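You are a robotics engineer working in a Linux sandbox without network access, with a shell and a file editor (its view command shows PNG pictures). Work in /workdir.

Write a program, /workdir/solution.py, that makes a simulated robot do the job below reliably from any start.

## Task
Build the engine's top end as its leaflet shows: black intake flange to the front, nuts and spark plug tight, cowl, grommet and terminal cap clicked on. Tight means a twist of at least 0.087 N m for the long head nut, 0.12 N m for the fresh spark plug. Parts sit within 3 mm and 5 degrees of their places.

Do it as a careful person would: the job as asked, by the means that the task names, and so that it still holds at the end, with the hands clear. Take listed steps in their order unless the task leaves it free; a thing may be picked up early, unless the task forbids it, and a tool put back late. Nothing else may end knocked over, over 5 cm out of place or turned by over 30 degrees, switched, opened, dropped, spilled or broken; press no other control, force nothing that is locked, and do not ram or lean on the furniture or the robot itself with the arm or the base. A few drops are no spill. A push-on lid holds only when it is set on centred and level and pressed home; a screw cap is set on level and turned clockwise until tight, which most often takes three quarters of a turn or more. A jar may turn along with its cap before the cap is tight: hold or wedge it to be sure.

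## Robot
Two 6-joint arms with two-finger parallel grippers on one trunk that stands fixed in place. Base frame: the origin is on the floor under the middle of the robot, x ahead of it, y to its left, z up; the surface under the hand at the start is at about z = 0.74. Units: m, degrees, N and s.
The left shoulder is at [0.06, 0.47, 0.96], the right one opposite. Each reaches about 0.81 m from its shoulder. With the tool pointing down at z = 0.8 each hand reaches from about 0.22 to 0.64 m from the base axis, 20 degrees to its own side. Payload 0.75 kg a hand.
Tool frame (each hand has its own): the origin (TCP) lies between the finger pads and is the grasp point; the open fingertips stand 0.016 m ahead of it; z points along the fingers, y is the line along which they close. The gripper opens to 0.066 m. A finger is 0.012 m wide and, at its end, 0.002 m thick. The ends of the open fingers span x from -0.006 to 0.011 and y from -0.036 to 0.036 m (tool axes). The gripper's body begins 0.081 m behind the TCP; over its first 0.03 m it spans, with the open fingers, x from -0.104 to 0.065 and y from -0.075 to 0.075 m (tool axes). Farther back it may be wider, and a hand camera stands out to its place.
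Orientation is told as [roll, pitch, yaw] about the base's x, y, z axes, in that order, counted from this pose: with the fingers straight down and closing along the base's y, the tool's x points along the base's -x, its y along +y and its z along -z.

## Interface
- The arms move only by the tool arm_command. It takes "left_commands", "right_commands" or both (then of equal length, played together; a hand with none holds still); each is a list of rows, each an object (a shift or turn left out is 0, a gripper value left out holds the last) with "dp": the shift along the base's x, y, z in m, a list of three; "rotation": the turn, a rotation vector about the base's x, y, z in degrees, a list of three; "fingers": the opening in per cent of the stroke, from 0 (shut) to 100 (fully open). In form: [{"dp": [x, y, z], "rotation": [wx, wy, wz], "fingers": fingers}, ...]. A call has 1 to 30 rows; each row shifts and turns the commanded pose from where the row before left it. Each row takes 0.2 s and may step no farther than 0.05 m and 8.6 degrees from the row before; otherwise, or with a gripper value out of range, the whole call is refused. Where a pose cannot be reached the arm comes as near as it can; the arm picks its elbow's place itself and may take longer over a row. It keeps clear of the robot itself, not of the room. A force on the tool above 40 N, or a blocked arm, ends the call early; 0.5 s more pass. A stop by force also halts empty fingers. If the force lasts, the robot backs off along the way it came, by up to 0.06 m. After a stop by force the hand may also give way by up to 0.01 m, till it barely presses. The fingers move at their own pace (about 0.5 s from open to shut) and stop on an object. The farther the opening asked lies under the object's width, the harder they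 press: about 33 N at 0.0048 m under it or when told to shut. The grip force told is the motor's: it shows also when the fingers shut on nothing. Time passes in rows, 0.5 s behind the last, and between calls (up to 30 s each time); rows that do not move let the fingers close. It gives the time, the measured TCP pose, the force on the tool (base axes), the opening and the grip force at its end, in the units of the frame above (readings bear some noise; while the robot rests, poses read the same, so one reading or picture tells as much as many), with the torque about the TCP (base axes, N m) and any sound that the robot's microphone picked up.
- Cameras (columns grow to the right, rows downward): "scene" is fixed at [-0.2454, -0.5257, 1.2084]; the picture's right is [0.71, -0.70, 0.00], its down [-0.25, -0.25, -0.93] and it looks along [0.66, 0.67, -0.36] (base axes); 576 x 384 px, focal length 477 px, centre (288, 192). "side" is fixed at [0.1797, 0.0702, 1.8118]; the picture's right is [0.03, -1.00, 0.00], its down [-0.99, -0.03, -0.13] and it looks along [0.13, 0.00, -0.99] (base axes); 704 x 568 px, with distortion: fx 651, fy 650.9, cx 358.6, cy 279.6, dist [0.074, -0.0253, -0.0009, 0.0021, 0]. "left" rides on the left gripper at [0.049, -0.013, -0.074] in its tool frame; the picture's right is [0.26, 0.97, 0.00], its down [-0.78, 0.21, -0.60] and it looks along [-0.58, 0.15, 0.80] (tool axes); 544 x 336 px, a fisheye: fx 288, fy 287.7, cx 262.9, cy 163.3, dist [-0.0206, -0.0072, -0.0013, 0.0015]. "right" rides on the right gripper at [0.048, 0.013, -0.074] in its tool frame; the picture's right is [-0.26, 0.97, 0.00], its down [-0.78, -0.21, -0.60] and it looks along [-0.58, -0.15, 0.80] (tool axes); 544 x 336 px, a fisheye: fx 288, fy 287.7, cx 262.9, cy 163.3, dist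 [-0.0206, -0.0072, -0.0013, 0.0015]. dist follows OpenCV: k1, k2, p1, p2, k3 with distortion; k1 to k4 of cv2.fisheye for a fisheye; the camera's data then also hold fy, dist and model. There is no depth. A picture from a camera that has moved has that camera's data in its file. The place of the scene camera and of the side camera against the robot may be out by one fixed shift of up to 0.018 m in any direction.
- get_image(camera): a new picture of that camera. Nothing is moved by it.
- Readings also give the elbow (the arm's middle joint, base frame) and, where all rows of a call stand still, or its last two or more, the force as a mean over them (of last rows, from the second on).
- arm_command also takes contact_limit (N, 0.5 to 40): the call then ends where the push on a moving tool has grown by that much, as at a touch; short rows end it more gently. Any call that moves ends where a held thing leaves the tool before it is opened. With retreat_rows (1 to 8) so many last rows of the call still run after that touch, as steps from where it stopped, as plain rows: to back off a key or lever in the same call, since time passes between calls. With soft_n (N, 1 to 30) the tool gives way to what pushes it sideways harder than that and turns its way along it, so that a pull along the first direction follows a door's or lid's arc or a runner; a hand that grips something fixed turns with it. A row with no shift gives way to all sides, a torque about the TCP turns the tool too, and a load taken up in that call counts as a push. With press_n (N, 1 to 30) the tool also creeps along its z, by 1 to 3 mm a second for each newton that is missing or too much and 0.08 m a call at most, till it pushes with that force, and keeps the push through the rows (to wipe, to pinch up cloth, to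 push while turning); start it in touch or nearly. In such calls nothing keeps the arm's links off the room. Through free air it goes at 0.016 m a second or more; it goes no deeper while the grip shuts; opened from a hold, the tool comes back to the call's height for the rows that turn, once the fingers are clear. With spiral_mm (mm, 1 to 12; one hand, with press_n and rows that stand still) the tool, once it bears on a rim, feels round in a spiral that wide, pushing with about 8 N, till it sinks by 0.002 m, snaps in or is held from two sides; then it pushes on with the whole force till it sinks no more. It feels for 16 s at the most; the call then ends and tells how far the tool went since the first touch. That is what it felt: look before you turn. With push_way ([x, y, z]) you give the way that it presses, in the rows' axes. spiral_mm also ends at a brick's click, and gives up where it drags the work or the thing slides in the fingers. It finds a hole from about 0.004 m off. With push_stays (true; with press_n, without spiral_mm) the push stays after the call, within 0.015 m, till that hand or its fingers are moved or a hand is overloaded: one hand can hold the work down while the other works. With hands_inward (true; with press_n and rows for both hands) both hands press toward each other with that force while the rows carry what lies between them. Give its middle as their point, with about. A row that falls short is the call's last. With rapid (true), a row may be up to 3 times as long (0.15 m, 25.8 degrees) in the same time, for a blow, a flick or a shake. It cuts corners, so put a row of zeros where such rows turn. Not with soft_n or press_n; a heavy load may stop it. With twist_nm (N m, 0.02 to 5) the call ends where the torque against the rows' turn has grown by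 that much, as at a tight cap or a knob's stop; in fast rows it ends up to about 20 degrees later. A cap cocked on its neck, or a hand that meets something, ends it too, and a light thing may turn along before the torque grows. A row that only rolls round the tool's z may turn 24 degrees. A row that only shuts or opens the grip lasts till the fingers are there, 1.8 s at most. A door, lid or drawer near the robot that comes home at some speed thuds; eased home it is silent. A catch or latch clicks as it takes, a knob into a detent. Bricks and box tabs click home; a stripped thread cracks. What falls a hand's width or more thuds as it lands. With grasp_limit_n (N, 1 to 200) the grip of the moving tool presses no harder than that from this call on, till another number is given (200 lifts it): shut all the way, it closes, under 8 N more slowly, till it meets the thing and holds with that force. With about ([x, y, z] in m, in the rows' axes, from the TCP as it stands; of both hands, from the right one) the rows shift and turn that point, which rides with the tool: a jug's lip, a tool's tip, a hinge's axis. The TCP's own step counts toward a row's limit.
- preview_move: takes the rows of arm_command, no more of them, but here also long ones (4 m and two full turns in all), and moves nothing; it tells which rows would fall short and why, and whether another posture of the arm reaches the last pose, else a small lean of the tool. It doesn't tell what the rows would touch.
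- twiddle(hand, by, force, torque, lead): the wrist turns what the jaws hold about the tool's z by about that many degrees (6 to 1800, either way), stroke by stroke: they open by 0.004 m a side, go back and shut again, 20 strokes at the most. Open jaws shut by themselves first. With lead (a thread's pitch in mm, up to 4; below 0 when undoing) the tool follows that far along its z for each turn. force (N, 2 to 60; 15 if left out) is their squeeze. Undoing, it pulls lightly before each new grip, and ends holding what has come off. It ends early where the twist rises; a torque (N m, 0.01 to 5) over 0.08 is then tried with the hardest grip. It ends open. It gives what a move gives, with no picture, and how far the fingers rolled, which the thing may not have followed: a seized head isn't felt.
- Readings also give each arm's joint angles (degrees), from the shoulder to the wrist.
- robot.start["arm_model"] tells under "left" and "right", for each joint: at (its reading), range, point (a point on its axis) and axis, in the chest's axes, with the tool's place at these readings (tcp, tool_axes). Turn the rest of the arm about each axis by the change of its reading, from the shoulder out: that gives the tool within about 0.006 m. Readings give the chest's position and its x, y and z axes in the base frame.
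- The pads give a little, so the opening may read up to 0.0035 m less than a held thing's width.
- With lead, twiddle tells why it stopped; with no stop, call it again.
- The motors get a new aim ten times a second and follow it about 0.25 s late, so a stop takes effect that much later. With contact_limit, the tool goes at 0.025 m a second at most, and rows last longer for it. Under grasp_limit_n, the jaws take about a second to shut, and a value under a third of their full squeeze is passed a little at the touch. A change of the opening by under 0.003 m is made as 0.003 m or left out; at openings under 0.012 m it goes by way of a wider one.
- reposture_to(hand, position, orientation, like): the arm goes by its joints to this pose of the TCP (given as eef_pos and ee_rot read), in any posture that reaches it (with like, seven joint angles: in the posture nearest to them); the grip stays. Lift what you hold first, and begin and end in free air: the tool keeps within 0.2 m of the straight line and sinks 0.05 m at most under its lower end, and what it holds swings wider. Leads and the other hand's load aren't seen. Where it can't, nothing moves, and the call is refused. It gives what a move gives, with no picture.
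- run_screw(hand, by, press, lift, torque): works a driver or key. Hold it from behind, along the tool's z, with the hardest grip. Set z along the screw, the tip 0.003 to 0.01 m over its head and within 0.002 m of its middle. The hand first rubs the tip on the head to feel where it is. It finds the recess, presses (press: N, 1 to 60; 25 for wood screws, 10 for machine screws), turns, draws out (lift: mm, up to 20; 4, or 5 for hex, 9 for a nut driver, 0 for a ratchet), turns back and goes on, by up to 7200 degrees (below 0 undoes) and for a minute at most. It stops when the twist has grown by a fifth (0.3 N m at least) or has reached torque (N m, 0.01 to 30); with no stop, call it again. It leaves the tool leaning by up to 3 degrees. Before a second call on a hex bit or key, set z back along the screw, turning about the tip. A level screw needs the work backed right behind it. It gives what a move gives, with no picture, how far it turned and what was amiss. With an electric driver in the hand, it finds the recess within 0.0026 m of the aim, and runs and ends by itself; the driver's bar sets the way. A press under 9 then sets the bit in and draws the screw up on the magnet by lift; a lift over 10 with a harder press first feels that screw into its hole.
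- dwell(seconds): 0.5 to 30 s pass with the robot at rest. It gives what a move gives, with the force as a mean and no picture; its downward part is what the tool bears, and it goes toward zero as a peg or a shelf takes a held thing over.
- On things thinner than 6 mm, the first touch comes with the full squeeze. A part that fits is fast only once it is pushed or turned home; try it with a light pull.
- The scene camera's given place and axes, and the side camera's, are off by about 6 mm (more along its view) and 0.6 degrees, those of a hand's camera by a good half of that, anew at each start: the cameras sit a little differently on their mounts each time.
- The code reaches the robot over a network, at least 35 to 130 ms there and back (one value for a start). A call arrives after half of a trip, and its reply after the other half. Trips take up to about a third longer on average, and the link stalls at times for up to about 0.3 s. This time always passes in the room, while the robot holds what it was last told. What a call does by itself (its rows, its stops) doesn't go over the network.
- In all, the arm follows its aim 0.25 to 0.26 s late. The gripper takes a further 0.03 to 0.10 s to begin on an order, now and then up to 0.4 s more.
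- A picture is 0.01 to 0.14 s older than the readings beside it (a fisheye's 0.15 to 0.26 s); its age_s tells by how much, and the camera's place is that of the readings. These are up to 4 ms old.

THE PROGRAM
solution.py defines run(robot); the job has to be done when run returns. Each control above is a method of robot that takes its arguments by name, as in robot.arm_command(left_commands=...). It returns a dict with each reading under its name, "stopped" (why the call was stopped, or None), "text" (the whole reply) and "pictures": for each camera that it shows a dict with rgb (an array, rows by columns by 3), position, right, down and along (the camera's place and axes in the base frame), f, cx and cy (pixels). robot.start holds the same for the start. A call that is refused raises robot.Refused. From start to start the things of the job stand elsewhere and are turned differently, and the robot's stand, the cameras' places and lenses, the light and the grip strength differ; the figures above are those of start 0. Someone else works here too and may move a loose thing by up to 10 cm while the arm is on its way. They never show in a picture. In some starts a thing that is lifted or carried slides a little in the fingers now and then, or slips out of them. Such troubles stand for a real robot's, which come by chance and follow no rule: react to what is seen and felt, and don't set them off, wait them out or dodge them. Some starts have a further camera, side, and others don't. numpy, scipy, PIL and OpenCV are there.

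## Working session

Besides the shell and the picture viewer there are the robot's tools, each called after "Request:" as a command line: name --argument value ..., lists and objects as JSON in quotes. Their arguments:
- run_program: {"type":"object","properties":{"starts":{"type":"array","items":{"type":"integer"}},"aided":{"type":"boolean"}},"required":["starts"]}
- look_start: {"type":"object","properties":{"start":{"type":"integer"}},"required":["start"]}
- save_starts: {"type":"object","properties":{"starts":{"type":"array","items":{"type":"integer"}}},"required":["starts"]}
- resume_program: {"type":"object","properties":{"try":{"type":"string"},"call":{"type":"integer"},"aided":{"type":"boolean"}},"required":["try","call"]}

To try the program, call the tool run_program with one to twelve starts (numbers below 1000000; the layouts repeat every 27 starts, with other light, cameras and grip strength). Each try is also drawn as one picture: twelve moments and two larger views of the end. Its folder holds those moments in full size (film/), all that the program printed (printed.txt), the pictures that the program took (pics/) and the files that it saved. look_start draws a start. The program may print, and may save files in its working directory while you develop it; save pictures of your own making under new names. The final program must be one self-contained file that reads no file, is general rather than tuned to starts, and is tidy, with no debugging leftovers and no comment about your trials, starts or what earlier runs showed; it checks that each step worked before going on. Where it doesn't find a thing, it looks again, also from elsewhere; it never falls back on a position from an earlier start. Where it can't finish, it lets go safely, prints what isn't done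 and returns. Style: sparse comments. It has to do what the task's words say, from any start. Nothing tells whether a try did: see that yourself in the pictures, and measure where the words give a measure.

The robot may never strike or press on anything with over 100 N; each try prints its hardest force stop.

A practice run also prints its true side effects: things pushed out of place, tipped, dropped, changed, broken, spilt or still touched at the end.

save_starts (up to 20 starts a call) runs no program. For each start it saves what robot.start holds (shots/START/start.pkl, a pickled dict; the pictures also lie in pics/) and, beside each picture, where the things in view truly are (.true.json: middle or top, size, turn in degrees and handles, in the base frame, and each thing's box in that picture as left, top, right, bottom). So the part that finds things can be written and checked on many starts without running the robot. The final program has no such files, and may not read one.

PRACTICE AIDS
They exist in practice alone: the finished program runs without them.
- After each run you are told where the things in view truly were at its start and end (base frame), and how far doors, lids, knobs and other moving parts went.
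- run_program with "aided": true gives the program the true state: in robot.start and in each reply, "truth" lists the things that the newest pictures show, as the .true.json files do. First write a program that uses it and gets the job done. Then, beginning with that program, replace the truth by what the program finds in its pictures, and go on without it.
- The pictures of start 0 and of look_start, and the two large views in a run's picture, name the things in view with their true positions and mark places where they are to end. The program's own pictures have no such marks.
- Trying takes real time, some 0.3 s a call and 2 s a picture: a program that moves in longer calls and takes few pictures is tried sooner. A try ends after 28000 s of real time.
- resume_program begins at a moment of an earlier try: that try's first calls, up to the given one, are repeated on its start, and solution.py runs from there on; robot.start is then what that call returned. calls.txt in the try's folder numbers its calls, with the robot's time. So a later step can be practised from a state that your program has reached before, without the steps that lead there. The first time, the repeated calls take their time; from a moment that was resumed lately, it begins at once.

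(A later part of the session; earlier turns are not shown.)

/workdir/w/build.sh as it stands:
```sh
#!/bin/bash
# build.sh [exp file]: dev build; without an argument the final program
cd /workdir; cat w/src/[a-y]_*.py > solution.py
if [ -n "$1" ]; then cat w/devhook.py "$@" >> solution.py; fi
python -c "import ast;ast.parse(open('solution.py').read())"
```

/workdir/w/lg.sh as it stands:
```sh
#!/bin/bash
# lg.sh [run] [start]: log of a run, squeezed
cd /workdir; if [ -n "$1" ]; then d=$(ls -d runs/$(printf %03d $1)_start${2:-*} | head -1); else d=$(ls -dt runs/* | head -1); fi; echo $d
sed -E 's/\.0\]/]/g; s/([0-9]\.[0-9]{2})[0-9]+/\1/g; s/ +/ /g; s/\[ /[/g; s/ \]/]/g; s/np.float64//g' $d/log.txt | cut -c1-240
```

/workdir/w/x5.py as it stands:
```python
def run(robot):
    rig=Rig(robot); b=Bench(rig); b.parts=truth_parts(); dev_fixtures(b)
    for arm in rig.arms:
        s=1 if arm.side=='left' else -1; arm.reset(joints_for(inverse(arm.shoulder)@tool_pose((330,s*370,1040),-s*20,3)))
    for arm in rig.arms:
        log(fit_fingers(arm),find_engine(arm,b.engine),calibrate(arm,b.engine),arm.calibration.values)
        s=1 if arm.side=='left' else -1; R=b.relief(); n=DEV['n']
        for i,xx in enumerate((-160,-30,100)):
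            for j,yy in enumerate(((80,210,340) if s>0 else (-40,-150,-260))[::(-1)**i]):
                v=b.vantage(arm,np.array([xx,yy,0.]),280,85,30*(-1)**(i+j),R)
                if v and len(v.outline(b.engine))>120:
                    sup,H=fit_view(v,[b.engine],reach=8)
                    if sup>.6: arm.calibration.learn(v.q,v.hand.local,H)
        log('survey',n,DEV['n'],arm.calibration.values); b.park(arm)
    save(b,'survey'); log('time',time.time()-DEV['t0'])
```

View /workdir/w/m.png

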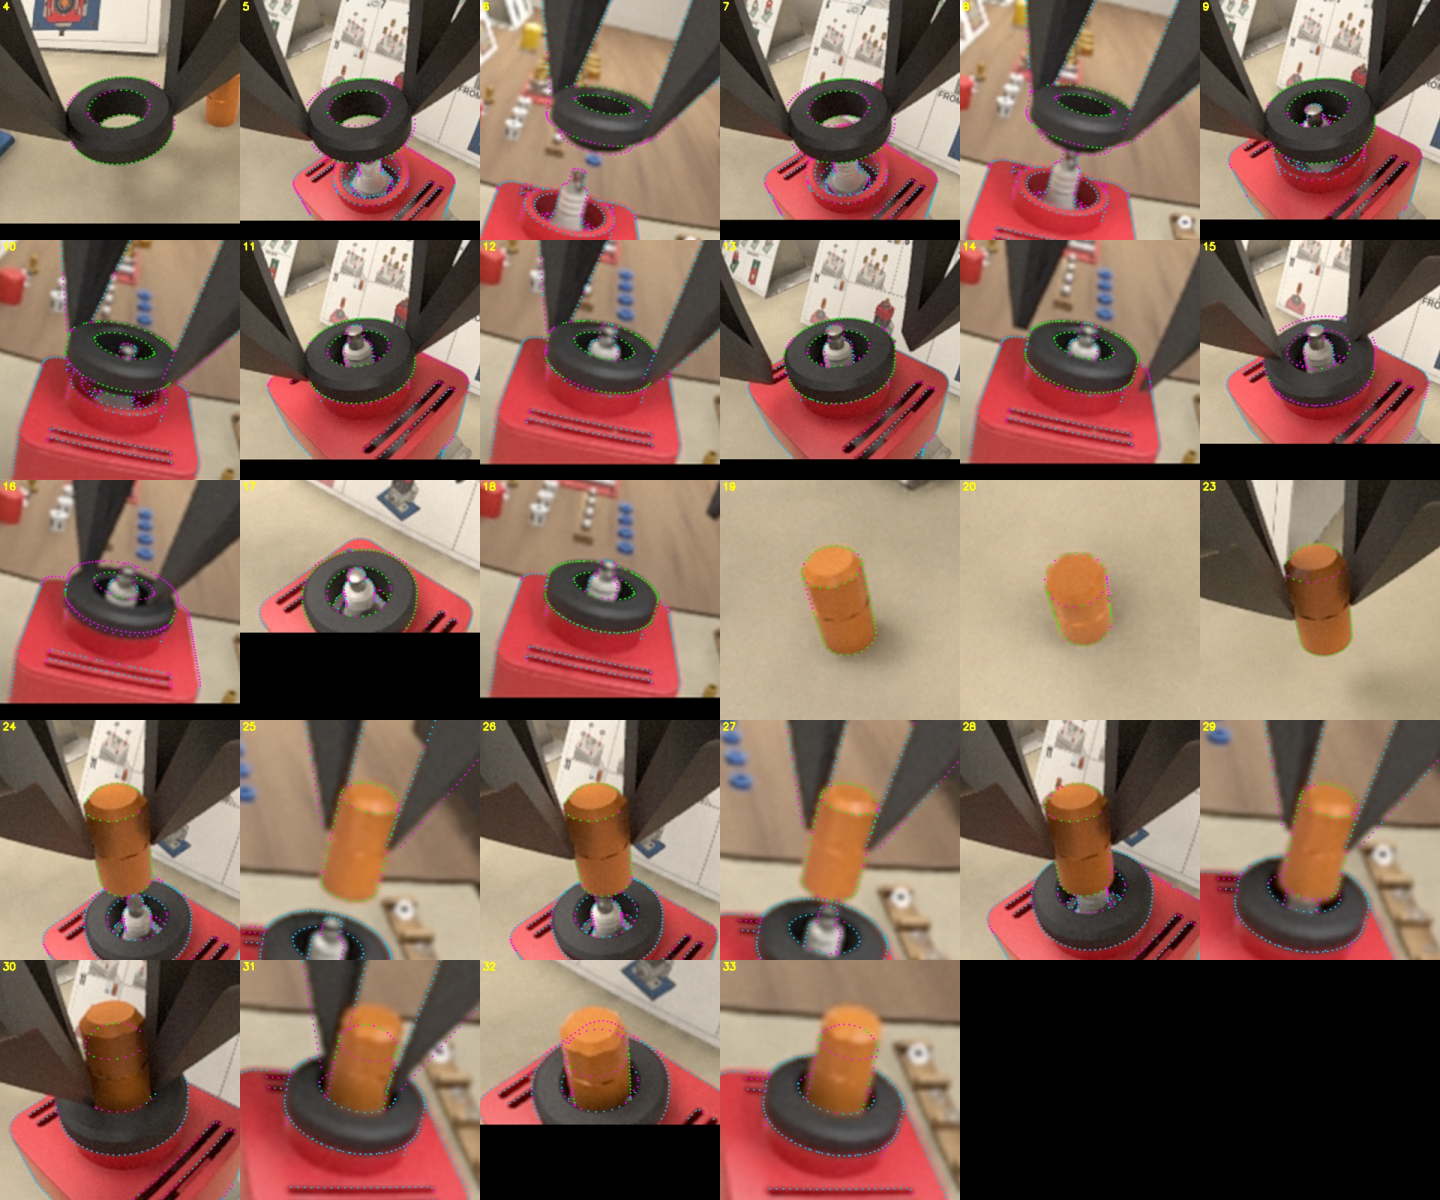

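```bash
cd /workdir; cat w/x6.py w/x7.py w/x8.py; ls runs; for r in 17 18 19; do echo "## $r"; sed -n '/^def run/,$p' runs/0${r}_start0/solution.py; done | cut -c1-220; cat w/tr.py
```

```text
def run(robot):
    b = load(robot, 16, 'survey'); part = find(b, 'base')[0]; target = shift(z=DECK)
    arm, goal = fetch(b, part, target, STUD_TOP)
    watcher, up = bring(b, arm, goal, STUD_TOP)
    save(b, 'over')
    log(arm.home_in(up(STUD_TOP + 3) @ inverse(part.local), probes(part), 0.45), *state(arm, goal))
    for z in (STUD_TOP - 6, 125, 100, DECK + 6):
        arm.steer(up(z) @ inverse(part.local), step=10); log(z, *state(arm, goal))
        log('sup', b.measure(arm, watcher, spread(2, 1)), *state(arm, goal))
    b.release(arm, WIDE)
    arm.steer(shift(z=STUD_TOP - DECK + 10) @ arm.hand)
    part.local, part.mounted = goal, True
    views = [arm.look(), watcher.look()]
    log('check', b.fit(part, views, spread(2, 1)), offset(part.pose, goal), true_of('base')); shot(views, b.stack(), part)
    save(b, 'base')
def run(robot):
    b = load(robot, 18, 'barrel'); DEV['track'] = 1
    for name, z0, stops in (('copper', DECK + 49.5, (148, DECK + 49.5 + 9)), ('head', DECK + 50.5, (148, DECK + 53))):
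        part = find(b, name)[0]; target = shift(z=z0)
        arm, goal = fetch(b, part, target, STUD_TOP)
        watcher, up = bring(b, arm, goal, STUD_TOP)
        save(b, 'over' + name)
        log(arm.home_in(up(STUD_TOP + 3) @ inverse(part.local), probes(part), 0.45), *state(arm, goal))
        for z in stops:
            arm.steer(up(z) @ inverse(part.local), step=10); log(z, *state(arm, goal))
            log('sup', b.measure(arm, watcher, spread(2, 1)), *state(arm, goal))
        b.release(arm, min(arm.gap + 10, WIDE))
        arm.steer(shift(z=STUD_TOP + 18 - arm.hand[2, 3] + 17) @ arm.hand)
        part.local, part.mounted = goal, True
        views = [arm.look(), watcher.look()]
        log('check', b.fit(part, views, spread(1, 1)), offset(part.pose, goal), true_of(name)); shot(views, b.stack(), part)
        save(b, name)
def run(robot):
    b = load(robot, 24, 'head'); arm = b.rig.right; b.park(b.rig.left)
    low = lambda: carry(arm.hand, np.concatenate([s.corners for s in finger_solids(arm.gap)]))[:, 2].min()
    for P, tilt in (((-195, -240, 0), 0), ((-195, -240, 0), 30), ((60, -60, 0), 0)):
        T = tool_pose(P, heading(np.array(P) - arm.base[:3, 3]), tilt) @ shift(*-TIP); T = shift(z=4.75 * np.sin(np.radians(tilt))) @ T
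        arm.fingers(22); travel(arm, arm.calibration.joints(shift(z=30) @ T), b.relief()); arm.steer(shift(z=5) @ T); log('posture', arm.q)
        for z in (3, 1.5, 0, -1.5, -3, -4.5, -6):
            q = arm.joints(shift(z=z) @ T); way = np.sign(q - arm.joints(shift(z=z + 1) @ T)); arm.send([q - arm.lag(q, way)])
            log(z, 'low %.2f' % low(), offset(arm.hand, T), arm.reading('force'))
        arm.steer(shift(z=4) @ T); log('up', low(), arm.reading('force'))
    c = arm.command.copy(); r = b.rig.call('arm_command', right_commands=[{}] * 5, press_n=3, push_way=[0, 0, -1]); log(r['text'][:420].replace('\n', '|'), low(), arm.q - c)
    b.rig.call('dwell', seconds=1); log(low(), arm.reading('force'))
    arm.command = arm.q; arm.steer(shift(z=25) @ T); log(offset(arm.hand, shift(z=25) @ T), arm.q - arm.command, list(r))
003_start5
004_start0
005_start0
006_start0
007_start0
008_start0
008_start26
008_start5
009_start0
009_start26
009_start5
010_start0
011_start0
011_start17
012_start0
013_start0
013_start17
013_start5
014_start0
015_start5
016_start0
016_start17
016_start5
016_start7
017_start0
018_start0
019_start0
020_start0
021_start0
022_start0
023_start0
024_start0
025_start0
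026_start0
027_start0
028_start0
029_start0
030_start0
031_start0
032_start0
033_start0
## 17
def run(robot):
    b = load(robot, 16, 'survey'); part = find(b, 'base')[0]; target = shift(z=DECK)
    arm, goal = fetch(b, part, target, STUD_TOP)
    watcher, up = bring(b, arm, goal, STUD_TOP)
    save(b, 'over')
    log(arm.home_in(up(STUD_TOP + 3) @ inverse(part.local), probes(part), 0.45), *state(arm, goal))
    for z in (STUD_TOP - 6, 125, 100, DECK + 6):
        arm.steer(up(z) @ inverse(part.local), step=10); log(z, *state(arm, goal))
        log('sup', b.measure(arm, watcher, spread(2, 1)), *state(arm, goal))
    b.release(arm, WIDE)
    arm.steer(shift(z=STUD_TOP - DECK + 10) @ arm.hand)
    part.local, part.mounted = goal, True
    views = [arm.look(), watcher.look()]
    log('check', b.fit(part, views, spread(2, 1)), offset(part.pose, goal), true_of('base')); shot(views, b.stack(), part)
    save(b, 'base')
## 18
def run(robot):
    b = load(robot, 17, 'base')
    for name, z0, stops in (('barrel', DECK + 1.5, (148, 118, 104, DECK + 4)), ('copper', DECK + 49.5, (148, DECK + 49.5 + 5)), ('head', DECK + 50.5, (148, DECK + 53))):
        part = find(b, name)[0]; target = shift(z=z0)
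        arm, goal = fetch(b, part, target, STUD_TOP)
        watcher, up = bring(b, arm, goal, STUD_TOP)
        save(b, 'over' + name)
        log(arm.home_in(up(STUD_TOP + 3) @ inverse(part.local), probes(part), 0.45), *state(arm, goal))
        for z in stops:
            arm.steer(up(z) @ inverse(part.local), step=10); log(z, *state(arm, goal))
            log('sup', b.measure(arm, watcher, spread(2, 1)), *state(arm, goal))
        b.release(arm, min(arm.gap + 10, WIDE))
        arm.steer(shift(z=STUD_TOP + 12 - arm.hand[2, 3] + 17) @ arm.hand)
        part.local, part.mounted = goal, True
        views = [arm.look(), watcher.look()]
        log('check', b.fit(part, views, spread(1, 1)), offset(part.pose, goal), true_of(name)); shot(views, b.stack(), part)
        save(b, name)
## 19
def run(robot):
    b = load(robot, 18, 'barrel'); DEV['track'] = 1
    for name, z0, stops in (('copper', DECK + 49.5, (148, DECK + 49.5 + 9)), ('head', DECK + 50.5, (148, DECK + 53))):
        part = find(b, name)[0]; target = shift(z=z0)
        arm, goal = fetch(b, part, target, STUD_TOP)
        watcher, up = bring(b, arm, goal, STUD_TOP)
        save(b, 'over' + name)
        log(arm.home_in(up(STUD_TOP + 3) @ inverse(part.local), probes(part), 0.45), *state(arm, goal))
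        for z in stops:
            arm.steer(up(z) @ inverse(part.local), step=10); log(z, *state(arm, goal))
            log('sup', b.measure(arm, watcher, spread(2, 1)), *state(arm, goal))
        b.release(arm, min(arm.gap + 10, WIDE))
        arm.steer(shift(z=STUD_TOP + 18 - arm.hand[2, 3] + 17) @ arm.hand)
        part.local, part.mounted = goal, True
        views = [arm.look(), watcher.look()]
        log('check', b.fit(part, views, spread(1, 1)), offset(part.pose, goal), true_of(name)); shot(views, b.stack(), part)
        save(b, name)
import json,glob,os
def truth(i):
    T={}
    for c in ['side','scene','left','right']:
        f='shots/%d/pics/000_%s.true.json'%(i,c)
        if not os.path.exists(f): continue
        for t in json.load(open(f))['things']:
            T[(t['name'],tuple(t['centre']))]=t
    return sorted(T.values(),key=lambda t:t['name'])
```

```bash
cd /workdir; w/lg.sh 18 | grep -v measure | tail -22 | cut -c1-170; w/lg.sh 26 | cut -c1-170 | tail -32
```

```text
[217|3] watch [200. 10. 98.02 0.] 38.90
[222|5] sup 0.68 [-0.06 0.89 0.98 -3.71 -1.01 82.45]
[226|7] sup 0.70 [-0.1 0.3 0.09 -1.72 0.59 71.93]
[226|7] SAVED overbarrel
[236|7] False [0.21 0.32 -0.08 -1.72 0.87 70.26] F [1.4 -1.5 -4.2] gap 15.5
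[237|7] 148 [0.19 0.4 0.2 -1.77 0.58 59.96] F [0. -0.9 -1.3] gap 15.5
[240|9] sup 0.61 [0.55 0.41 0.34 -1.4 0.37 58.88] F [1. -0.9 -0.2] gap 15.5
[241|9] 118 [0.26 0.13 -0.06 -0.84 0.51 29.96] F [-0.1 -1.4 -0.1] gap 15.5
[244|11] sup 0.68 [0.09 -0.09 -0.02 -0.14 0.62 29.89] F [1.3 -1.2 -0.9] gap 15.5
[245|11] 104 [0.27 0.22 -0. -0.82 0.55 16.32] F [0.2 -1.9 -0.6] gap 15.5
[248|13] sup 0.66 [0.15 0.18 -0.03 -0.51 0.72 16.65] F [0.9 -1.8 -1.] gap 15.5
[249|13] 85.85 [0.03 0.09 -0.02 -0.58 0.44 0.08] F [0.8 0.1 -0.6] gap 15.5
[252|15] sup 0.70 [0.19 0.21 -0.17 -0.53 0.62 -0.26] F [2. -1.4 6.9] gap 15.5
[257|17] check 0.79 [0.1 0.02 -0.07 -0.32 0.4 -0.1] [(array([-3., 0., 108.]), -90.0, 0)]
[257|17] SAVED barrel
[257|17] plan left 32 3.54 0.95 0.79 1.79 tilt 6.00
[257|17] plan right 0 inf inf 84.76 27.0 tilt 59.99
[264|19] examine 0.95 [-0.14 0.71 0.03 -0.05 -0.31 0.1]
[268|20] last look 0.93 [-0.04 0.03 -0. 0.03 -0.09 -0.23]
[276|20] at grasp [-0.18 -0.02 0.26 -0.12 -0.95 0.4]
[277|20] gap 53.5 for 54 force 6.8 [0. 0.19 0.24 -0.95 -0.18 0.92]
[278|20] watch [240. 10. 83.02 0.] 49.04
runs/026_start0
[396|0] plan left 33 64.28 18.05 1.23 45.0 tilt 30.00
[396|0] plan right 23 67.69 19.77 2.91 45.0 tilt 29.99
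[402|2] examine 0.89 [-0.34 0.68 -0.02 -0.01 -0.6 0.69]
[406|3] last look 0.82 [-0. -0.01 0. 0.2 -0.02 0.06]
[413|3] at grasp [0.49 -0.04 0.39] [-3.2 8.6 4.9]
[416|3] at grasp [1.05 -0.75 0.51] [-2.6 5.9 3.7]
[418|3] at grasp [-1.08 0.84 0.49] [-0.9 5.2 7.3]
[421|3] at grasp [-0.14 -0.67 0.52] [-3.2 7.6 2.7]
[422|3] gap 12.20 for 14 force 12.2 [-0.6 -0.26 -0.2 -2.24 -3.8 1.18]
[425|4] inhand up 0.36 [0.62 0.92 -0.01 0.1 -0.06 0.62] gap 12.2 11.5
[425|4] watch [200. 30. 82.68 0.] 45.33
```

```bash
cd /workdir; w/build.sh w/x5.py
```

```text
(no output)
```

Request:
run_program --starts '[108,109,110,111,112,113,114,115,116]' --aided true

```text
start 108: the program ran to its end; ended at 210 s after 144 calls; force stops 0; side effects: none; picture: runs/034_start108/film.png
truly, at the start (base frame, m): base gasket middle [0.305, 0.3, 0.756], turned -90.0 degrees; cylinder barrel middle [0.309, 0.404, 0.764], turned -166.0 degrees; copper head gasket middle [0.304, 0.21, 0.756], turned -88.0 degrees; cylinder head middle [0.531, 0.213, 0.754], turned 114.0 degrees; head washer middle [0.281, -0.141, 0.747], turned -85.0 degrees; head washer middle [0.285, -0.173, 0.756], turned -90.0 degrees; head washer middle [0.284, -0.205, 0.747], turned -88.0 degrees; head washer middle [0.285, -0.251, 0.751], turned -88.0 degrees; long head nut middle [0.427, -0.07, 0.748], turned -81.0 degrees; long head nut middle [0.264, -0.065, 0.748], turned -127.0 degrees; long head nut middle [0.351, -0.142, 0.748], turned -102.0 degrees; long head nut middle [0.319, -0.155, 0.748], turned -92.0 degrees; fresh spark plug middle [0.415, -0.12, 0.767], turned -90.0 degrees; red cowl middle [0.45, -0.223, 0.761], turned 48.0 degrees; cowl grommet middle [0.507, -0.106, 0.747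], turned -97.0 degrees; terminal cap middle [0.56, -0.138, 0.756], turned -68.0 degrees
truly, at the end (base frame, m): base gasket middle [0.305, 0.3, 0.756], turned -90.0 degrees; cylinder barrel middle [0.309, 0.404, 0.764], turned -166.0 degrees; copper head gasket middle [0.304, 0.21, 0.756], turned -88.0 degrees; cylinder head middle [0.531, 0.213, 0.754], turned 114.0 degrees; head washer middle [0.281, -0.141, 0.747], turned -85.0 degrees; head washer middle [0.285, -0.173, 0.756], turned -90.0 degrees; head washer middle [0.284, -0.205, 0.747], turned -88.0 degrees; head washer middle [0.285, -0.251, 0.751], turned -88.0 degrees; long head nut middle [0.427, -0.07, 0.748], turned -81.0 degrees; long head nut middle [0.264, -0.065, 0.748], turned -127.0 degrees; long head nut middle [0.351, -0.142, 0.748], turned -102.0 degrees; long head nut middle [0.319, -0.155, 0.748], turned -92.0 degrees; fresh spark plug middle [0.415, -0.12, 0.767], turned -90.0 degrees; red cowl middle [0.45, -0.223, 0.761], turned 48.0 degrees; cowl grommet middle [0.507, -0.106, 0.747], turned -97.0 degrees; terminal cap middle [0.56, -0.138, 0.756], turned -68.0 degrees
saved survey 144

start 109: the program ran to its end; ended at 200 s after 144 calls; force stops 0; side effects: none; picture: runs/034_start109/film.png
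truly, at the start (base frame, m): base gasket middle [0.305, 0.3, 0.756], turned -90.0 degrees; cylinder barrel middle [0.407, 0.168, 0.764], turned 163.0 degrees; copper head gasket middle [0.305, 0.21, 0.756], turned -90.0 degrees; cylinder head middle [0.418, 0.285, 0.754], turned -75.0 degrees; head washer middle [0.285, -0.129, 0.756], turned -90.0 degrees; head washer middle [0.282, -0.188, 0.747], turned -92.0 degrees; head washer middle [0.285, -0.217, 0.756], turned -90.0 degrees; head washer middle [0.285, -0.261, 0.756], turned -90.0 degrees; long head nut middle [0.366, -0.06, 0.745], turned -141.0 degrees; long head nut middle [0.341, -0.101, 0.748], turned -62.0 degrees; long head nut middle [0.349, -0.183, 0.748], turned -114.0 degrees; long head nut middle [0.354, -0.273, 0.745], turned 169.0 degrees; fresh spark plug middle [0.415, -0.12, 0.767], turned -90.0 degrees; red cowl middle [0.433, -0.194, 0.761], turned -93.0 degrees; cowl grommet middle [0.5, -0.08, 0.747], turned -88.0 degrees; terminal cap middle [0.463, -0.262, 0.756], turned -69.0 degrees
truly, at the end (base frame, m): base gasket middle [0.305, 0.3, 0.756], turned -90.0 degrees; cylinder barrel middle [0.407, 0.168, 0.764], turned 163.0 degrees; copper head gasket middle [0.305, 0.21, 0.756], turned -90.0 degrees; cylinder head middle [0.418, 0.285, 0.754], turned -75.0 degrees; head washer middle [0.285, -0.129, 0.756], turned -90.0 degrees; head washer middle [0.282, -0.188, 0.747], turned -92.0 degrees; head washer middle [0.285, -0.217, 0.756], turned -90.0 degrees; head washer middle [0.285, -0.261, 0.756], turned -90.0 degrees; long head nut middle [0.366, -0.06, 0.745], turned -141.0 degrees; long head nut middle [0.341, -0.101, 0.748], turned -62.0 degrees; long head nut middle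 [0.349, -0.183, 0.748], turned -114.0 degrees; long head nut middle [0.354, -0.273, 0.745], turned 169.0 degrees; fresh spark plug middle [0.415, -0.12, 0.767], turned -90.0 degrees; red cowl middle [0.433, -0.194, 0.761], turned -93.0 degrees; cowl grommet middle [0.5, -0.08, 0.747], turned -88.0 degrees; terminal cap middle [0.463, -0.262, 0.756], turned -69.0 degrees
saved survey 144

start 110: the program ran to its end; ended at 197 s after 144 calls; force stops 0; side effects: none; picture: runs/034_start110/film.png
truly, at the start (base frame, m): base gasket middle [0.41, 0.241, 0.755], turned -93.0 degrees; cylinder barrel middle [0.63, 0.108, 0.764], turned -116.0 degrees; copper head gasket middle [0.403, 0.161, 0.756], turned -89.0 degrees; cylinder head middle [0.549, 0.26, 0.754], turned -14.0 degrees; head washer middle [0.385, -0.179, 0.756], turned -90.0 degrees; head washer middle [0.385, -0.223, 0.756], turned -90.0 degrees; head washer middle [0.388, -0.255, 0.747], turned -95.0 degrees; head washer middle [0.385, -0.311, 0.756], turned -90.0 degrees; long head nut middle [0.476, -0.105, 0.745], turned -70.0 degrees; long head nut middle [0.558, -0.128, 0.745], turned 104.0 degrees; long head nut middle [0.441, -0.159, 0.748], turned -113.0 degrees; long head nut middle [0.531, -0.322, 0.745], turned -89.0 degrees; fresh spark plug middle [0.515, -0.17, 0.767], turned -90.0 degrees; red cowl middle [0.506, -0.248, 0.761], turned -81.0 degrees; cowl grommet middle [0.596, -0.185, 0.747], turned 154.0 degrees; terminal cap middle [0.66, -0.203, 0.749], turned 107.0 degrees
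truly, at the end (base frame, m): base gasket middle [0.41, 0.241, 0.755], turned -93.0 degrees; cylinder barrel middle [0.63, 0.108, 0.764], turned -116.0 degrees; copper head gasket middle [0.403, 0.161, 0.756], turned -89.0 degrees; cylinder head middle [0.549, 0.26, 0.754], turned -14.0 degrees; head washer middle [0.385, -0.179, 0.756], turned -90.0 degrees; head washer middle [0.385, -0.223, 0.756], turned -90.0 degrees; head washer middle [0.388, -0.255, 0.747], turned -95.0 degrees; head washer middle [0.385, -0.311, 0.756], turned -90.0 degrees; long head nut middle [0.476, -0.105, 0.745], turned -70.0 degrees; long head nut middle [0.558, -0.128, 0.745], turned 104.0 degrees; long head nut middle [0.441, -0.159, 0.748], turned -113.0 degrees; long head nut middle [0.531, -0.322, 0.745], turned -89.0 degrees; fresh spark plug middle [0.515, -0.17, 0.767], turned -90.0 degrees; red cowl middle [0.506, -0.248, 0.761], turned -81.0 degrees; cowl grommet middle [0.596, -0.185, 0.747], turned 154.0 degrees; terminal cap middle [0.66, -0.203, 0.749], turned 107.0 degrees
saved survey 144

start 111: the program ran to its end; ended at 199 s after 144 calls; force stops 0; side effects: none; picture: runs/034_start111/film.png
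truly, at the start (base frame, m): base gasket middle [0.305, 0.3, 0.756], turned -90.0 degrees; cylinder barrel middle [0.408, 0.139, 0.764], turned -94.0 degrees; copper head gasket middle [0.305, 0.21, 0.756], turned -90.0 degrees; cylinder head middle [0.504, 0.331, 0.754], turned -72.0 degrees; head washer middle [0.285, -0.129, 0.756], turned -90.0 degrees; head washer middle [0.285, -0.173, 0.756], turned -90.0 degrees; head washer middle [0.284, -0.23, 0.747], turned -76.0 degrees; head washer middle [0.285, -0.261, 0.756], turned -90.0 degrees; long head nut middle [0.369, -0.14, 0.748], turned -85.0 degrees; long head nut middle [0.349, -0.182, 0.745], turned 177.0 degrees; long head nut middle [0.424, -0.178, 0.748], turned -92.0 degrees; long head nut middle [0.225, -0.141, 0.748], turned -91.0 degrees; fresh spark plug middle [0.415, -0.12, 0.767], turned -90.0 degrees; red cowl middle [0.445, -0.248, 0.761], turned -81.0 degrees; cowl grommet middle [0.537, -0.063, 0.747], turned -108.0 degrees; terminal cap middle [0.63, -0.148, 0.749], turned 27.0 degrees
truly, at the end (base frame, m): base gasket middle [0.305, 0.3, 0.756], turned -90.0 degrees; cylinder barrel middle [0.408, 0.139, 0.764], turned -94.0 degrees; copper head gasket middle [0.305, 0.21, 0.756], turned -90.0 degrees; cylinder head middle [0.504, 0.331, 0.754], turned -72.0 degrees; head washer middle [0.285, -0.129, 0.756], turned -90.0 degrees; head washer middle [0.285, -0.173, 0.756], turned -90.0 degrees; head washer middle [0.284, -0.23, 0.747], turned -76.0 degrees; head washer middle [0.285, -0.261, 0.756], turned -90.0 degrees; long head nut middle [0.369, -0.14, 0.748], turned -85.0 degrees; long head nut middle [0.349, -0.182, 0.745], turned 177.0 degrees; long head nut middle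 [0.424, -0.178, 0.748], turned -92.0 degrees; long head nut middle [0.225, -0.141, 0.748], turned -91.0 degrees; fresh spark plug middle [0.415, -0.12, 0.767], turned -90.0 degrees; red cowl middle [0.445, -0.248, 0.761], turned -81.0 degrees; cowl grommet middle [0.537, -0.063, 0.747], turned -108.0 degrees; terminal cap middle [0.63, -0.148, 0.749], turned 27.0 degrees
saved survey 144

start 112: the program ran to its end; ended at 197 s after 144 calls; force stops 0; side effects: none; picture: runs/034_start112/film.png
truly, at the start (base frame, m): base gasket middle [0.355, 0.25, 0.756], turned -90.0 degrees; cylinder barrel middle [0.488, 0.148, 0.764], turned 98.0 degrees; copper head gasket middle [0.355, 0.16, 0.756], turned -90.0 degrees; cylinder head middle [0.484, 0.265, 0.754], turned -14.0 degrees; head washer middle [0.335, -0.179, 0.756], turned -90.0 degrees; head washer middle [0.335, -0.223, 0.756], turned -90.0 degrees; head washer middle [0.335, -0.267, 0.756], turned -90.0 degrees; head washer middle [0.335, -0.311, 0.756], turned -90.0 degrees; long head nut middle [0.518, -0.12, 0.745], turned 139.0 degrees; long head nut middle [0.512, -0.195, 0.748], turned -96.0 degrees; long head nut middle [0.294, -0.261, 0.748], turned -53.0 degrees; long head nut middle [0.283, -0.204, 0.748], turned -72.0 degrees; fresh spark plug middle [0.465, -0.17, 0.767], turned -90.0 degrees; red cowl middle [0.49, -0.285, 0.761], turned -126.0 degrees; cowl grommet middle [0.609, -0.062, 0.747], turned -76.0 degrees; terminal cap middle [0.571, -0.293, 0.756], turned -119.0 degrees
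truly, at the end (base frame, m): base gasket middle [0.355, 0.25, 0.756], turned -90.0 degrees; cylinder barrel middle [0.488, 0.148, 0.764], turned 98.0 degrees; copper head gasket middle [0.355, 0.16, 0.756], turned -90.0 degrees; cylinder head middle [0.484, 0.265, 0.754], turned -14.0 degrees; head washer middle [0.335, -0.179, 0.756], turned -90.0 degrees; head washer middle [0.335, -0.223, 0.756], turned -90.0 degrees; head washer middle [0.335, -0.267, 0.756], turned -90.0 degrees; head washer middle [0.335, -0.311, 0.756], turned -90.0 degrees; long head nut middle [0.518, -0.12, 0.745], turned 139.0 degrees; long head nut middle [0.512, -0.195, 0.748], turned -96.0 degrees; long head nut middle [0.294, -0.261, 0.748], turned -53.0 degrees; long head nut middle [0.283, -0.204, 0.748], turned -72.0 degrees; fresh spark plug middle [0.465, -0.17, 0.767], turned -90.0 degrees; red cowl middle [0.49, -0.285, 0.761], turned -126.0 degrees; cowl grommet middle [0.609, -0.062, 0.747], turned -76.0 degrees; terminal cap middle [0.571, -0.293, 0.756], turned -119.0 degrees
saved survey 144

start 113: the program ran to its end; ended at 194 s after 144 calls; force stops 0; side effects: none; picture: runs/034_start113/film.png
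truly, at the start (base frame, m): base gasket middle [0.305, 0.25, 0.756], turned -90.0 degrees; cylinder barrel middle [0.423, 0.116, 0.764], turned 26.0 degrees; copper head gasket middle [0.305, 0.16, 0.756], turned -90.0 degrees; cylinder head middle [0.513, 0.237, 0.754], turned 164.0 degrees; head washer middle [0.285, -0.179, 0.756], turned -90.0 degrees; head washer middle [0.285, -0.223, 0.756], turned -90.0 degrees; head washer middle [0.285, -0.267, 0.756], turned -90.0 degrees; head washer middle [0.285, -0.311, 0.756], turned -90.0 degrees; long head nut middle [0.364, -0.19, 0.748], turned -111.0 degrees; long head nut middle [0.374, -0.107, 0.748], turned -95.0 degrees; long head nut middle [0.273, -0.135, 0.748], turned -74.0 degrees; long head nut middle [0.348, -0.254, 0.745], turned 90.0 degrees; fresh spark plug middle [0.415, -0.199, 0.749], turned 177.0 degrees; red cowl middle [0.435, -0.299, 0.761], turned -77.0 degrees; cowl grommet middle [0.548, -0.117, 0.747], turned -99.0 degrees; terminal cap middle [0.485, -0.201, 0.749], turned -111.0 degrees
truly, at the end (base frame, m): base gasket middle [0.305, 0.25, 0.756], turned -90.0 degrees; cylinder barrel middle [0.423, 0.116, 0.764], turned 26.0 degrees; copper head gasket middle [0.305, 0.16, 0.756], turned -90.0 degrees; cylinder head middle [0.513, 0.237, 0.754], turned 164.0 degrees; head washer middle [0.285, -0.179, 0.756], turned -90.0 degrees; head washer middle [0.285, -0.223, 0.756], turned -90.0 degrees; head washer middle [0.285, -0.267, 0.756], turned -90.0 degrees; head washer middle [0.285, -0.311, 0.756], turned -90.0 degrees; long head nut middle [0.364, -0.19, 0.748], turned -111.0 degrees; long head nut middle [0.374, -0.107, 0.748], turned -95.0 degrees; long head nut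 middle [0.273, -0.135, 0.748], turned -74.0 degrees; long head nut middle [0.348, -0.254, 0.745], turned 90.0 degrees; fresh spark plug middle [0.415, -0.199, 0.749], turned 177.0 degrees; red cowl middle [0.435, -0.299, 0.761], turned -77.0 degrees; cowl grommet middle [0.548, -0.117, 0.747], turned -99.0 degrees; terminal cap middle [0.485, -0.201, 0.749], turned -111.0 degrees
saved survey 144

start 114: the program ran to its end; ended at 198 s after 144 calls; force stops 0; side effects: none; picture: runs/034_start114/film.png
truly, at the start (base frame, m): base gasket middle [0.306, 0.257, 0.756], turned -88.0 degrees; cylinder barrel middle [0.534, 0.265, 0.764], turned -66.0 degrees; copper head gasket middle [0.305, 0.16, 0.756], turned -90.0 degrees; cylinder head middle [0.424, 0.289, 0.754], turned 166.0 degrees; head washer middle [0.285, -0.179, 0.756], turned -90.0 degrees; head washer middle [0.288, -0.21, 0.747], turned -88.0 degrees; head washer middle [0.286, -0.252, 0.747], turned -89.0 degrees; head washer middle [0.285, -0.296, 0.747], turned -77.0 degrees; long head nut middle [0.233, -0.061, 0.748], turned -127.0 degrees; long head nut middle [0.33, -0.17, 0.748], turned -79.0 degrees; long head nut middle [0.365, -0.179, 0.748], turned -85.0 degrees; long head nut middle [0.335, -0.29, 0.745], turned -144.0 degrees; fresh spark plug middle [0.415, -0.17, 0.767], turned -90.0 degrees; red cowl middle [0.416, -0.27, 0.761], turned -142.0 degrees; cowl grommet middle [0.527, -0.171, 0.747], turned -83.0 degrees; terminal cap middle [0.553, -0.264, 0.756], turned -97.0 degrees
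truly, at the end (base frame, m): base gasket middle [0.306, 0.257, 0.756], turned -88.0 degrees; cylinder barrel middle [0.534, 0.265, 0.764], turned -66.0 degrees; copper head gasket middle [0.305, 0.16, 0.756], turned -90.0 degrees; cylinder head middle [0.424, 0.289, 0.754], turned 166.0 degrees; head washer middle [0.285, -0.179, 0.756], turned -90.0 degrees; head washer middle [0.288, -0.21, 0.747], turned -88.0 degrees; head washer middle [0.286, -0.252, 0.747], turned -89.0 degrees; head washer middle [0.285, -0.296, 0.747], turned -77.0 degrees; long head nut middle [0.233, -0.061, 0.748], turned -127.0 degrees; long head nut middle [0.33, -0.17, 0.748], turned -79.0 degrees; long head nut middle [0.365, -0.179, 0.748], turned -85.0 degrees; long head nut middle [0.335, -0.29, 0.745], turned -144.0 degrees; fresh spark plug middle [0.415, -0.17, 0.767], turned -90.0 degrees; red cowl middle [0.416, -0.27, 0.761], turned -142.0 degrees; cowl grommet middle [0.527, -0.171, 0.747], turned -83.0 degrees; terminal cap middle [0.553, -0.264, 0.756], turned -97.0 degrees
saved survey 144

start 115: the program ran to its end; ended at 199 s after 144 calls; force stops 0; side effects: none; picture: runs/034_start115/film.png
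truly, at the start (base frame, m): base gasket middle [0.403, 0.196, 0.756], turned -94.0 degrees; cylinder barrel middle [0.596, 0.061, 0.764], turned -140.0 degrees; copper head gasket middle [0.405, 0.11, 0.756], turned -90.0 degrees; cylinder head middle [0.55, 0.219, 0.754], turned 139.0 degrees; head washer middle [0.385, -0.229, 0.756], turned -90.0 degrees; head washer middle [0.382, -0.287, 0.747], turned -90.0 degrees; head washer middle [0.383, -0.326, 0.752], turned -89.0 degrees; head washer middle [0.385, -0.361, 0.756], turned -90.0 degrees; long head nut middle [0.449, -0.215, 0.745], turned -132.0 degrees; long head nut middle [0.344, -0.21, 0.748], turned -87.0 degrees; long head nut middle [0.439, -0.288, 0.748], turned -110.0 degrees; long head nut middle [0.477, -0.258, 0.748], turned -95.0 degrees; fresh spark plug middle [0.515, -0.22, 0.767], turned -90.0 degrees; red cowl middle [0.544, -0.314, 0.761], turned 2.0 degrees; cowl grommet middle [0.631, -0.183, 0.747], turned -55.0 degrees; terminal cap middle [0.672, -0.286, 0.756], turned -55.0 degrees
truly, at the end (base frame, m): base gasket middle [0.403, 0.196, 0.756], turned -94.0 degrees; cylinder barrel middle [0.596, 0.061, 0.764], turned -140.0 degrees; copper head gasket middle [0.405, 0.11, 0.756], turned -90.0 degrees; cylinder head middle [0.55, 0.219, 0.754], turned 139.0 degrees; head washer middle [0.385, -0.229, 0.756], turned -90.0 degrees; head washer middle [0.382, -0.287, 0.747], turned -90.0 degrees; head washer middle [0.383, -0.326, 0.752], turned -89.0 degrees; head washer middle [0.385, -0.361, 0.756], turned -90.0 degrees; long head nut middle [0.449, -0.215, 0.745], turned -132.0 degrees; long head nut middle [0.344, -0.21, 0.748], turned -87.0 degrees; long head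 nut middle [0.439, -0.288, 0.748], turned -110.0 degrees; long head nut middle [0.477, -0.258, 0.748], turned -95.0 degrees; fresh spark plug middle [0.515, -0.22, 0.767], turned -90.0 degrees; red cowl middle [0.544, -0.314, 0.761], turned 2.0 degrees; cowl grommet middle [0.631, -0.183, 0.747], turned -55.0 degrees; terminal cap middle [0.672, -0.286, 0.756], turned -55.0 degrees
saved survey 144

start 116: the program ran to its end; ended at 200 s after 144 calls; force stops 0; side effects: none; picture: runs/034_start116/film.png
truly, at the start (base frame, m): base gasket middle [0.355, 0.3, 0.756], turned -90.0 degrees; cylinder barrel middle [0.47, 0.189, 0.764], turned -116.0 degrees; copper head gasket middle [0.355, 0.21, 0.756], turned -90.0 degrees; cylinder head middle [0.665, 0.211, 0.754], turned 5.0 degrees; head washer middle [0.329, -0.142, 0.747], turned -87.0 degrees; head washer middle [0.335, -0.173, 0.756], turned -90.0 degrees; head washer middle [0.335, -0.217, 0.756], turned -90.0 degrees; head washer middle [0.339, -0.248, 0.747], turned -95.0 degrees; long head nut middle [0.416, -0.012, 0.748], turned -93.0 degrees; long head nut middle [0.385, -0.205, 0.748], turned -104.0 degrees; long head nut middle [0.371, -0.252, 0.745], turned -28.0 degrees; long head nut middle [0.38, -0.13, 0.748], turned -115.0 degrees; fresh spark plug middle [0.44, -0.101, 0.749], turned -111.0 degrees; red cowl middle [0.467, -0.232, 0.761], turned -143.0 degrees; cowl grommet middle [0.527, -0.125, 0.747], turned -109.0 degrees; terminal cap middle [0.58, -0.116, 0.756], turned -88.0 degrees
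truly, at the end (base frame, m): base gasket middle [0.355, 0.3, 0.756], turned -90.0 degrees; cylinder barrel middle [0.47, 0.189, 0.764], turned -116.0 degrees; copper head gasket middle [0.355, 0.21, 0.756], turned -90.0 degrees; cylinder head middle [0.665, 0.211, 0.754], turned 5.0 degrees; head washer middle [0.329, -0.142, 0.747], turned -87.0 degrees; head washer middle [0.335, -0.173, 0.756], turned -90.0 degrees; head washer middle [0.335, -0.217, 0.756], turned -90.0 degrees; head washer middle [0.339, -0.248, 0.747], turned -95.0 degrees; long head nut middle [0.416, -0.012, 0.748], turned -93.0 degrees; long head nut middle [0.385, -0.205, 0.748], turned -104.0 degrees; long head nut middle [0.371, -0.252, 0.745], turned -28.0 degrees; long head nut middle [0.38, -0.13, 0.748], turned -115.0 degrees; fresh spark plug middle [0.44, -0.101, 0.749], turned -111.0 degrees; red cowl middle [0.467, -0.232, 0.761], turned -143.0 degrees; cowl grommet middle [0.527, -0.125, 0.747], turned -109.0 degrees; terminal cap middle [0.58, -0.116, 0.756], turned -88.0 degrees
saved survey 144
```

```bash
cd /workdir; for d in runs/034*; do echo $d $(grep -c . $d/log.txt) $(grep -E "True|False" $d/log.txt | cut -d' ' -f2-4 | tr '\n' ' ') $(grep -E "STOP|time" $d/log.txt | cut -c1-150); done
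```

```text
runs/034_start108 6 True True True True True True [144|46] time 140.58192706108093
runs/034_start109 6 True True True True True True [144|46] time 135.69969940185547
runs/034_start110 6 True True True True True True [144|46] time 132.22001314163208
runs/034_start111 6 True True True True True True [144|46] time 133.5711305141449
runs/034_start112 6 True True True True True True [144|46] time 132.42265272140503
runs/034_start113 6 True True True True True True [144|46] time 133.26569032669067
runs/034_start114 6 True True True True True True [144|46] time 136.2413318157196
runs/034_start115 6 True True True True True True [144|46] time 134.24954104423523
runs/034_start116 6 True True True True True True [144|46] time 134.16510009765625
```

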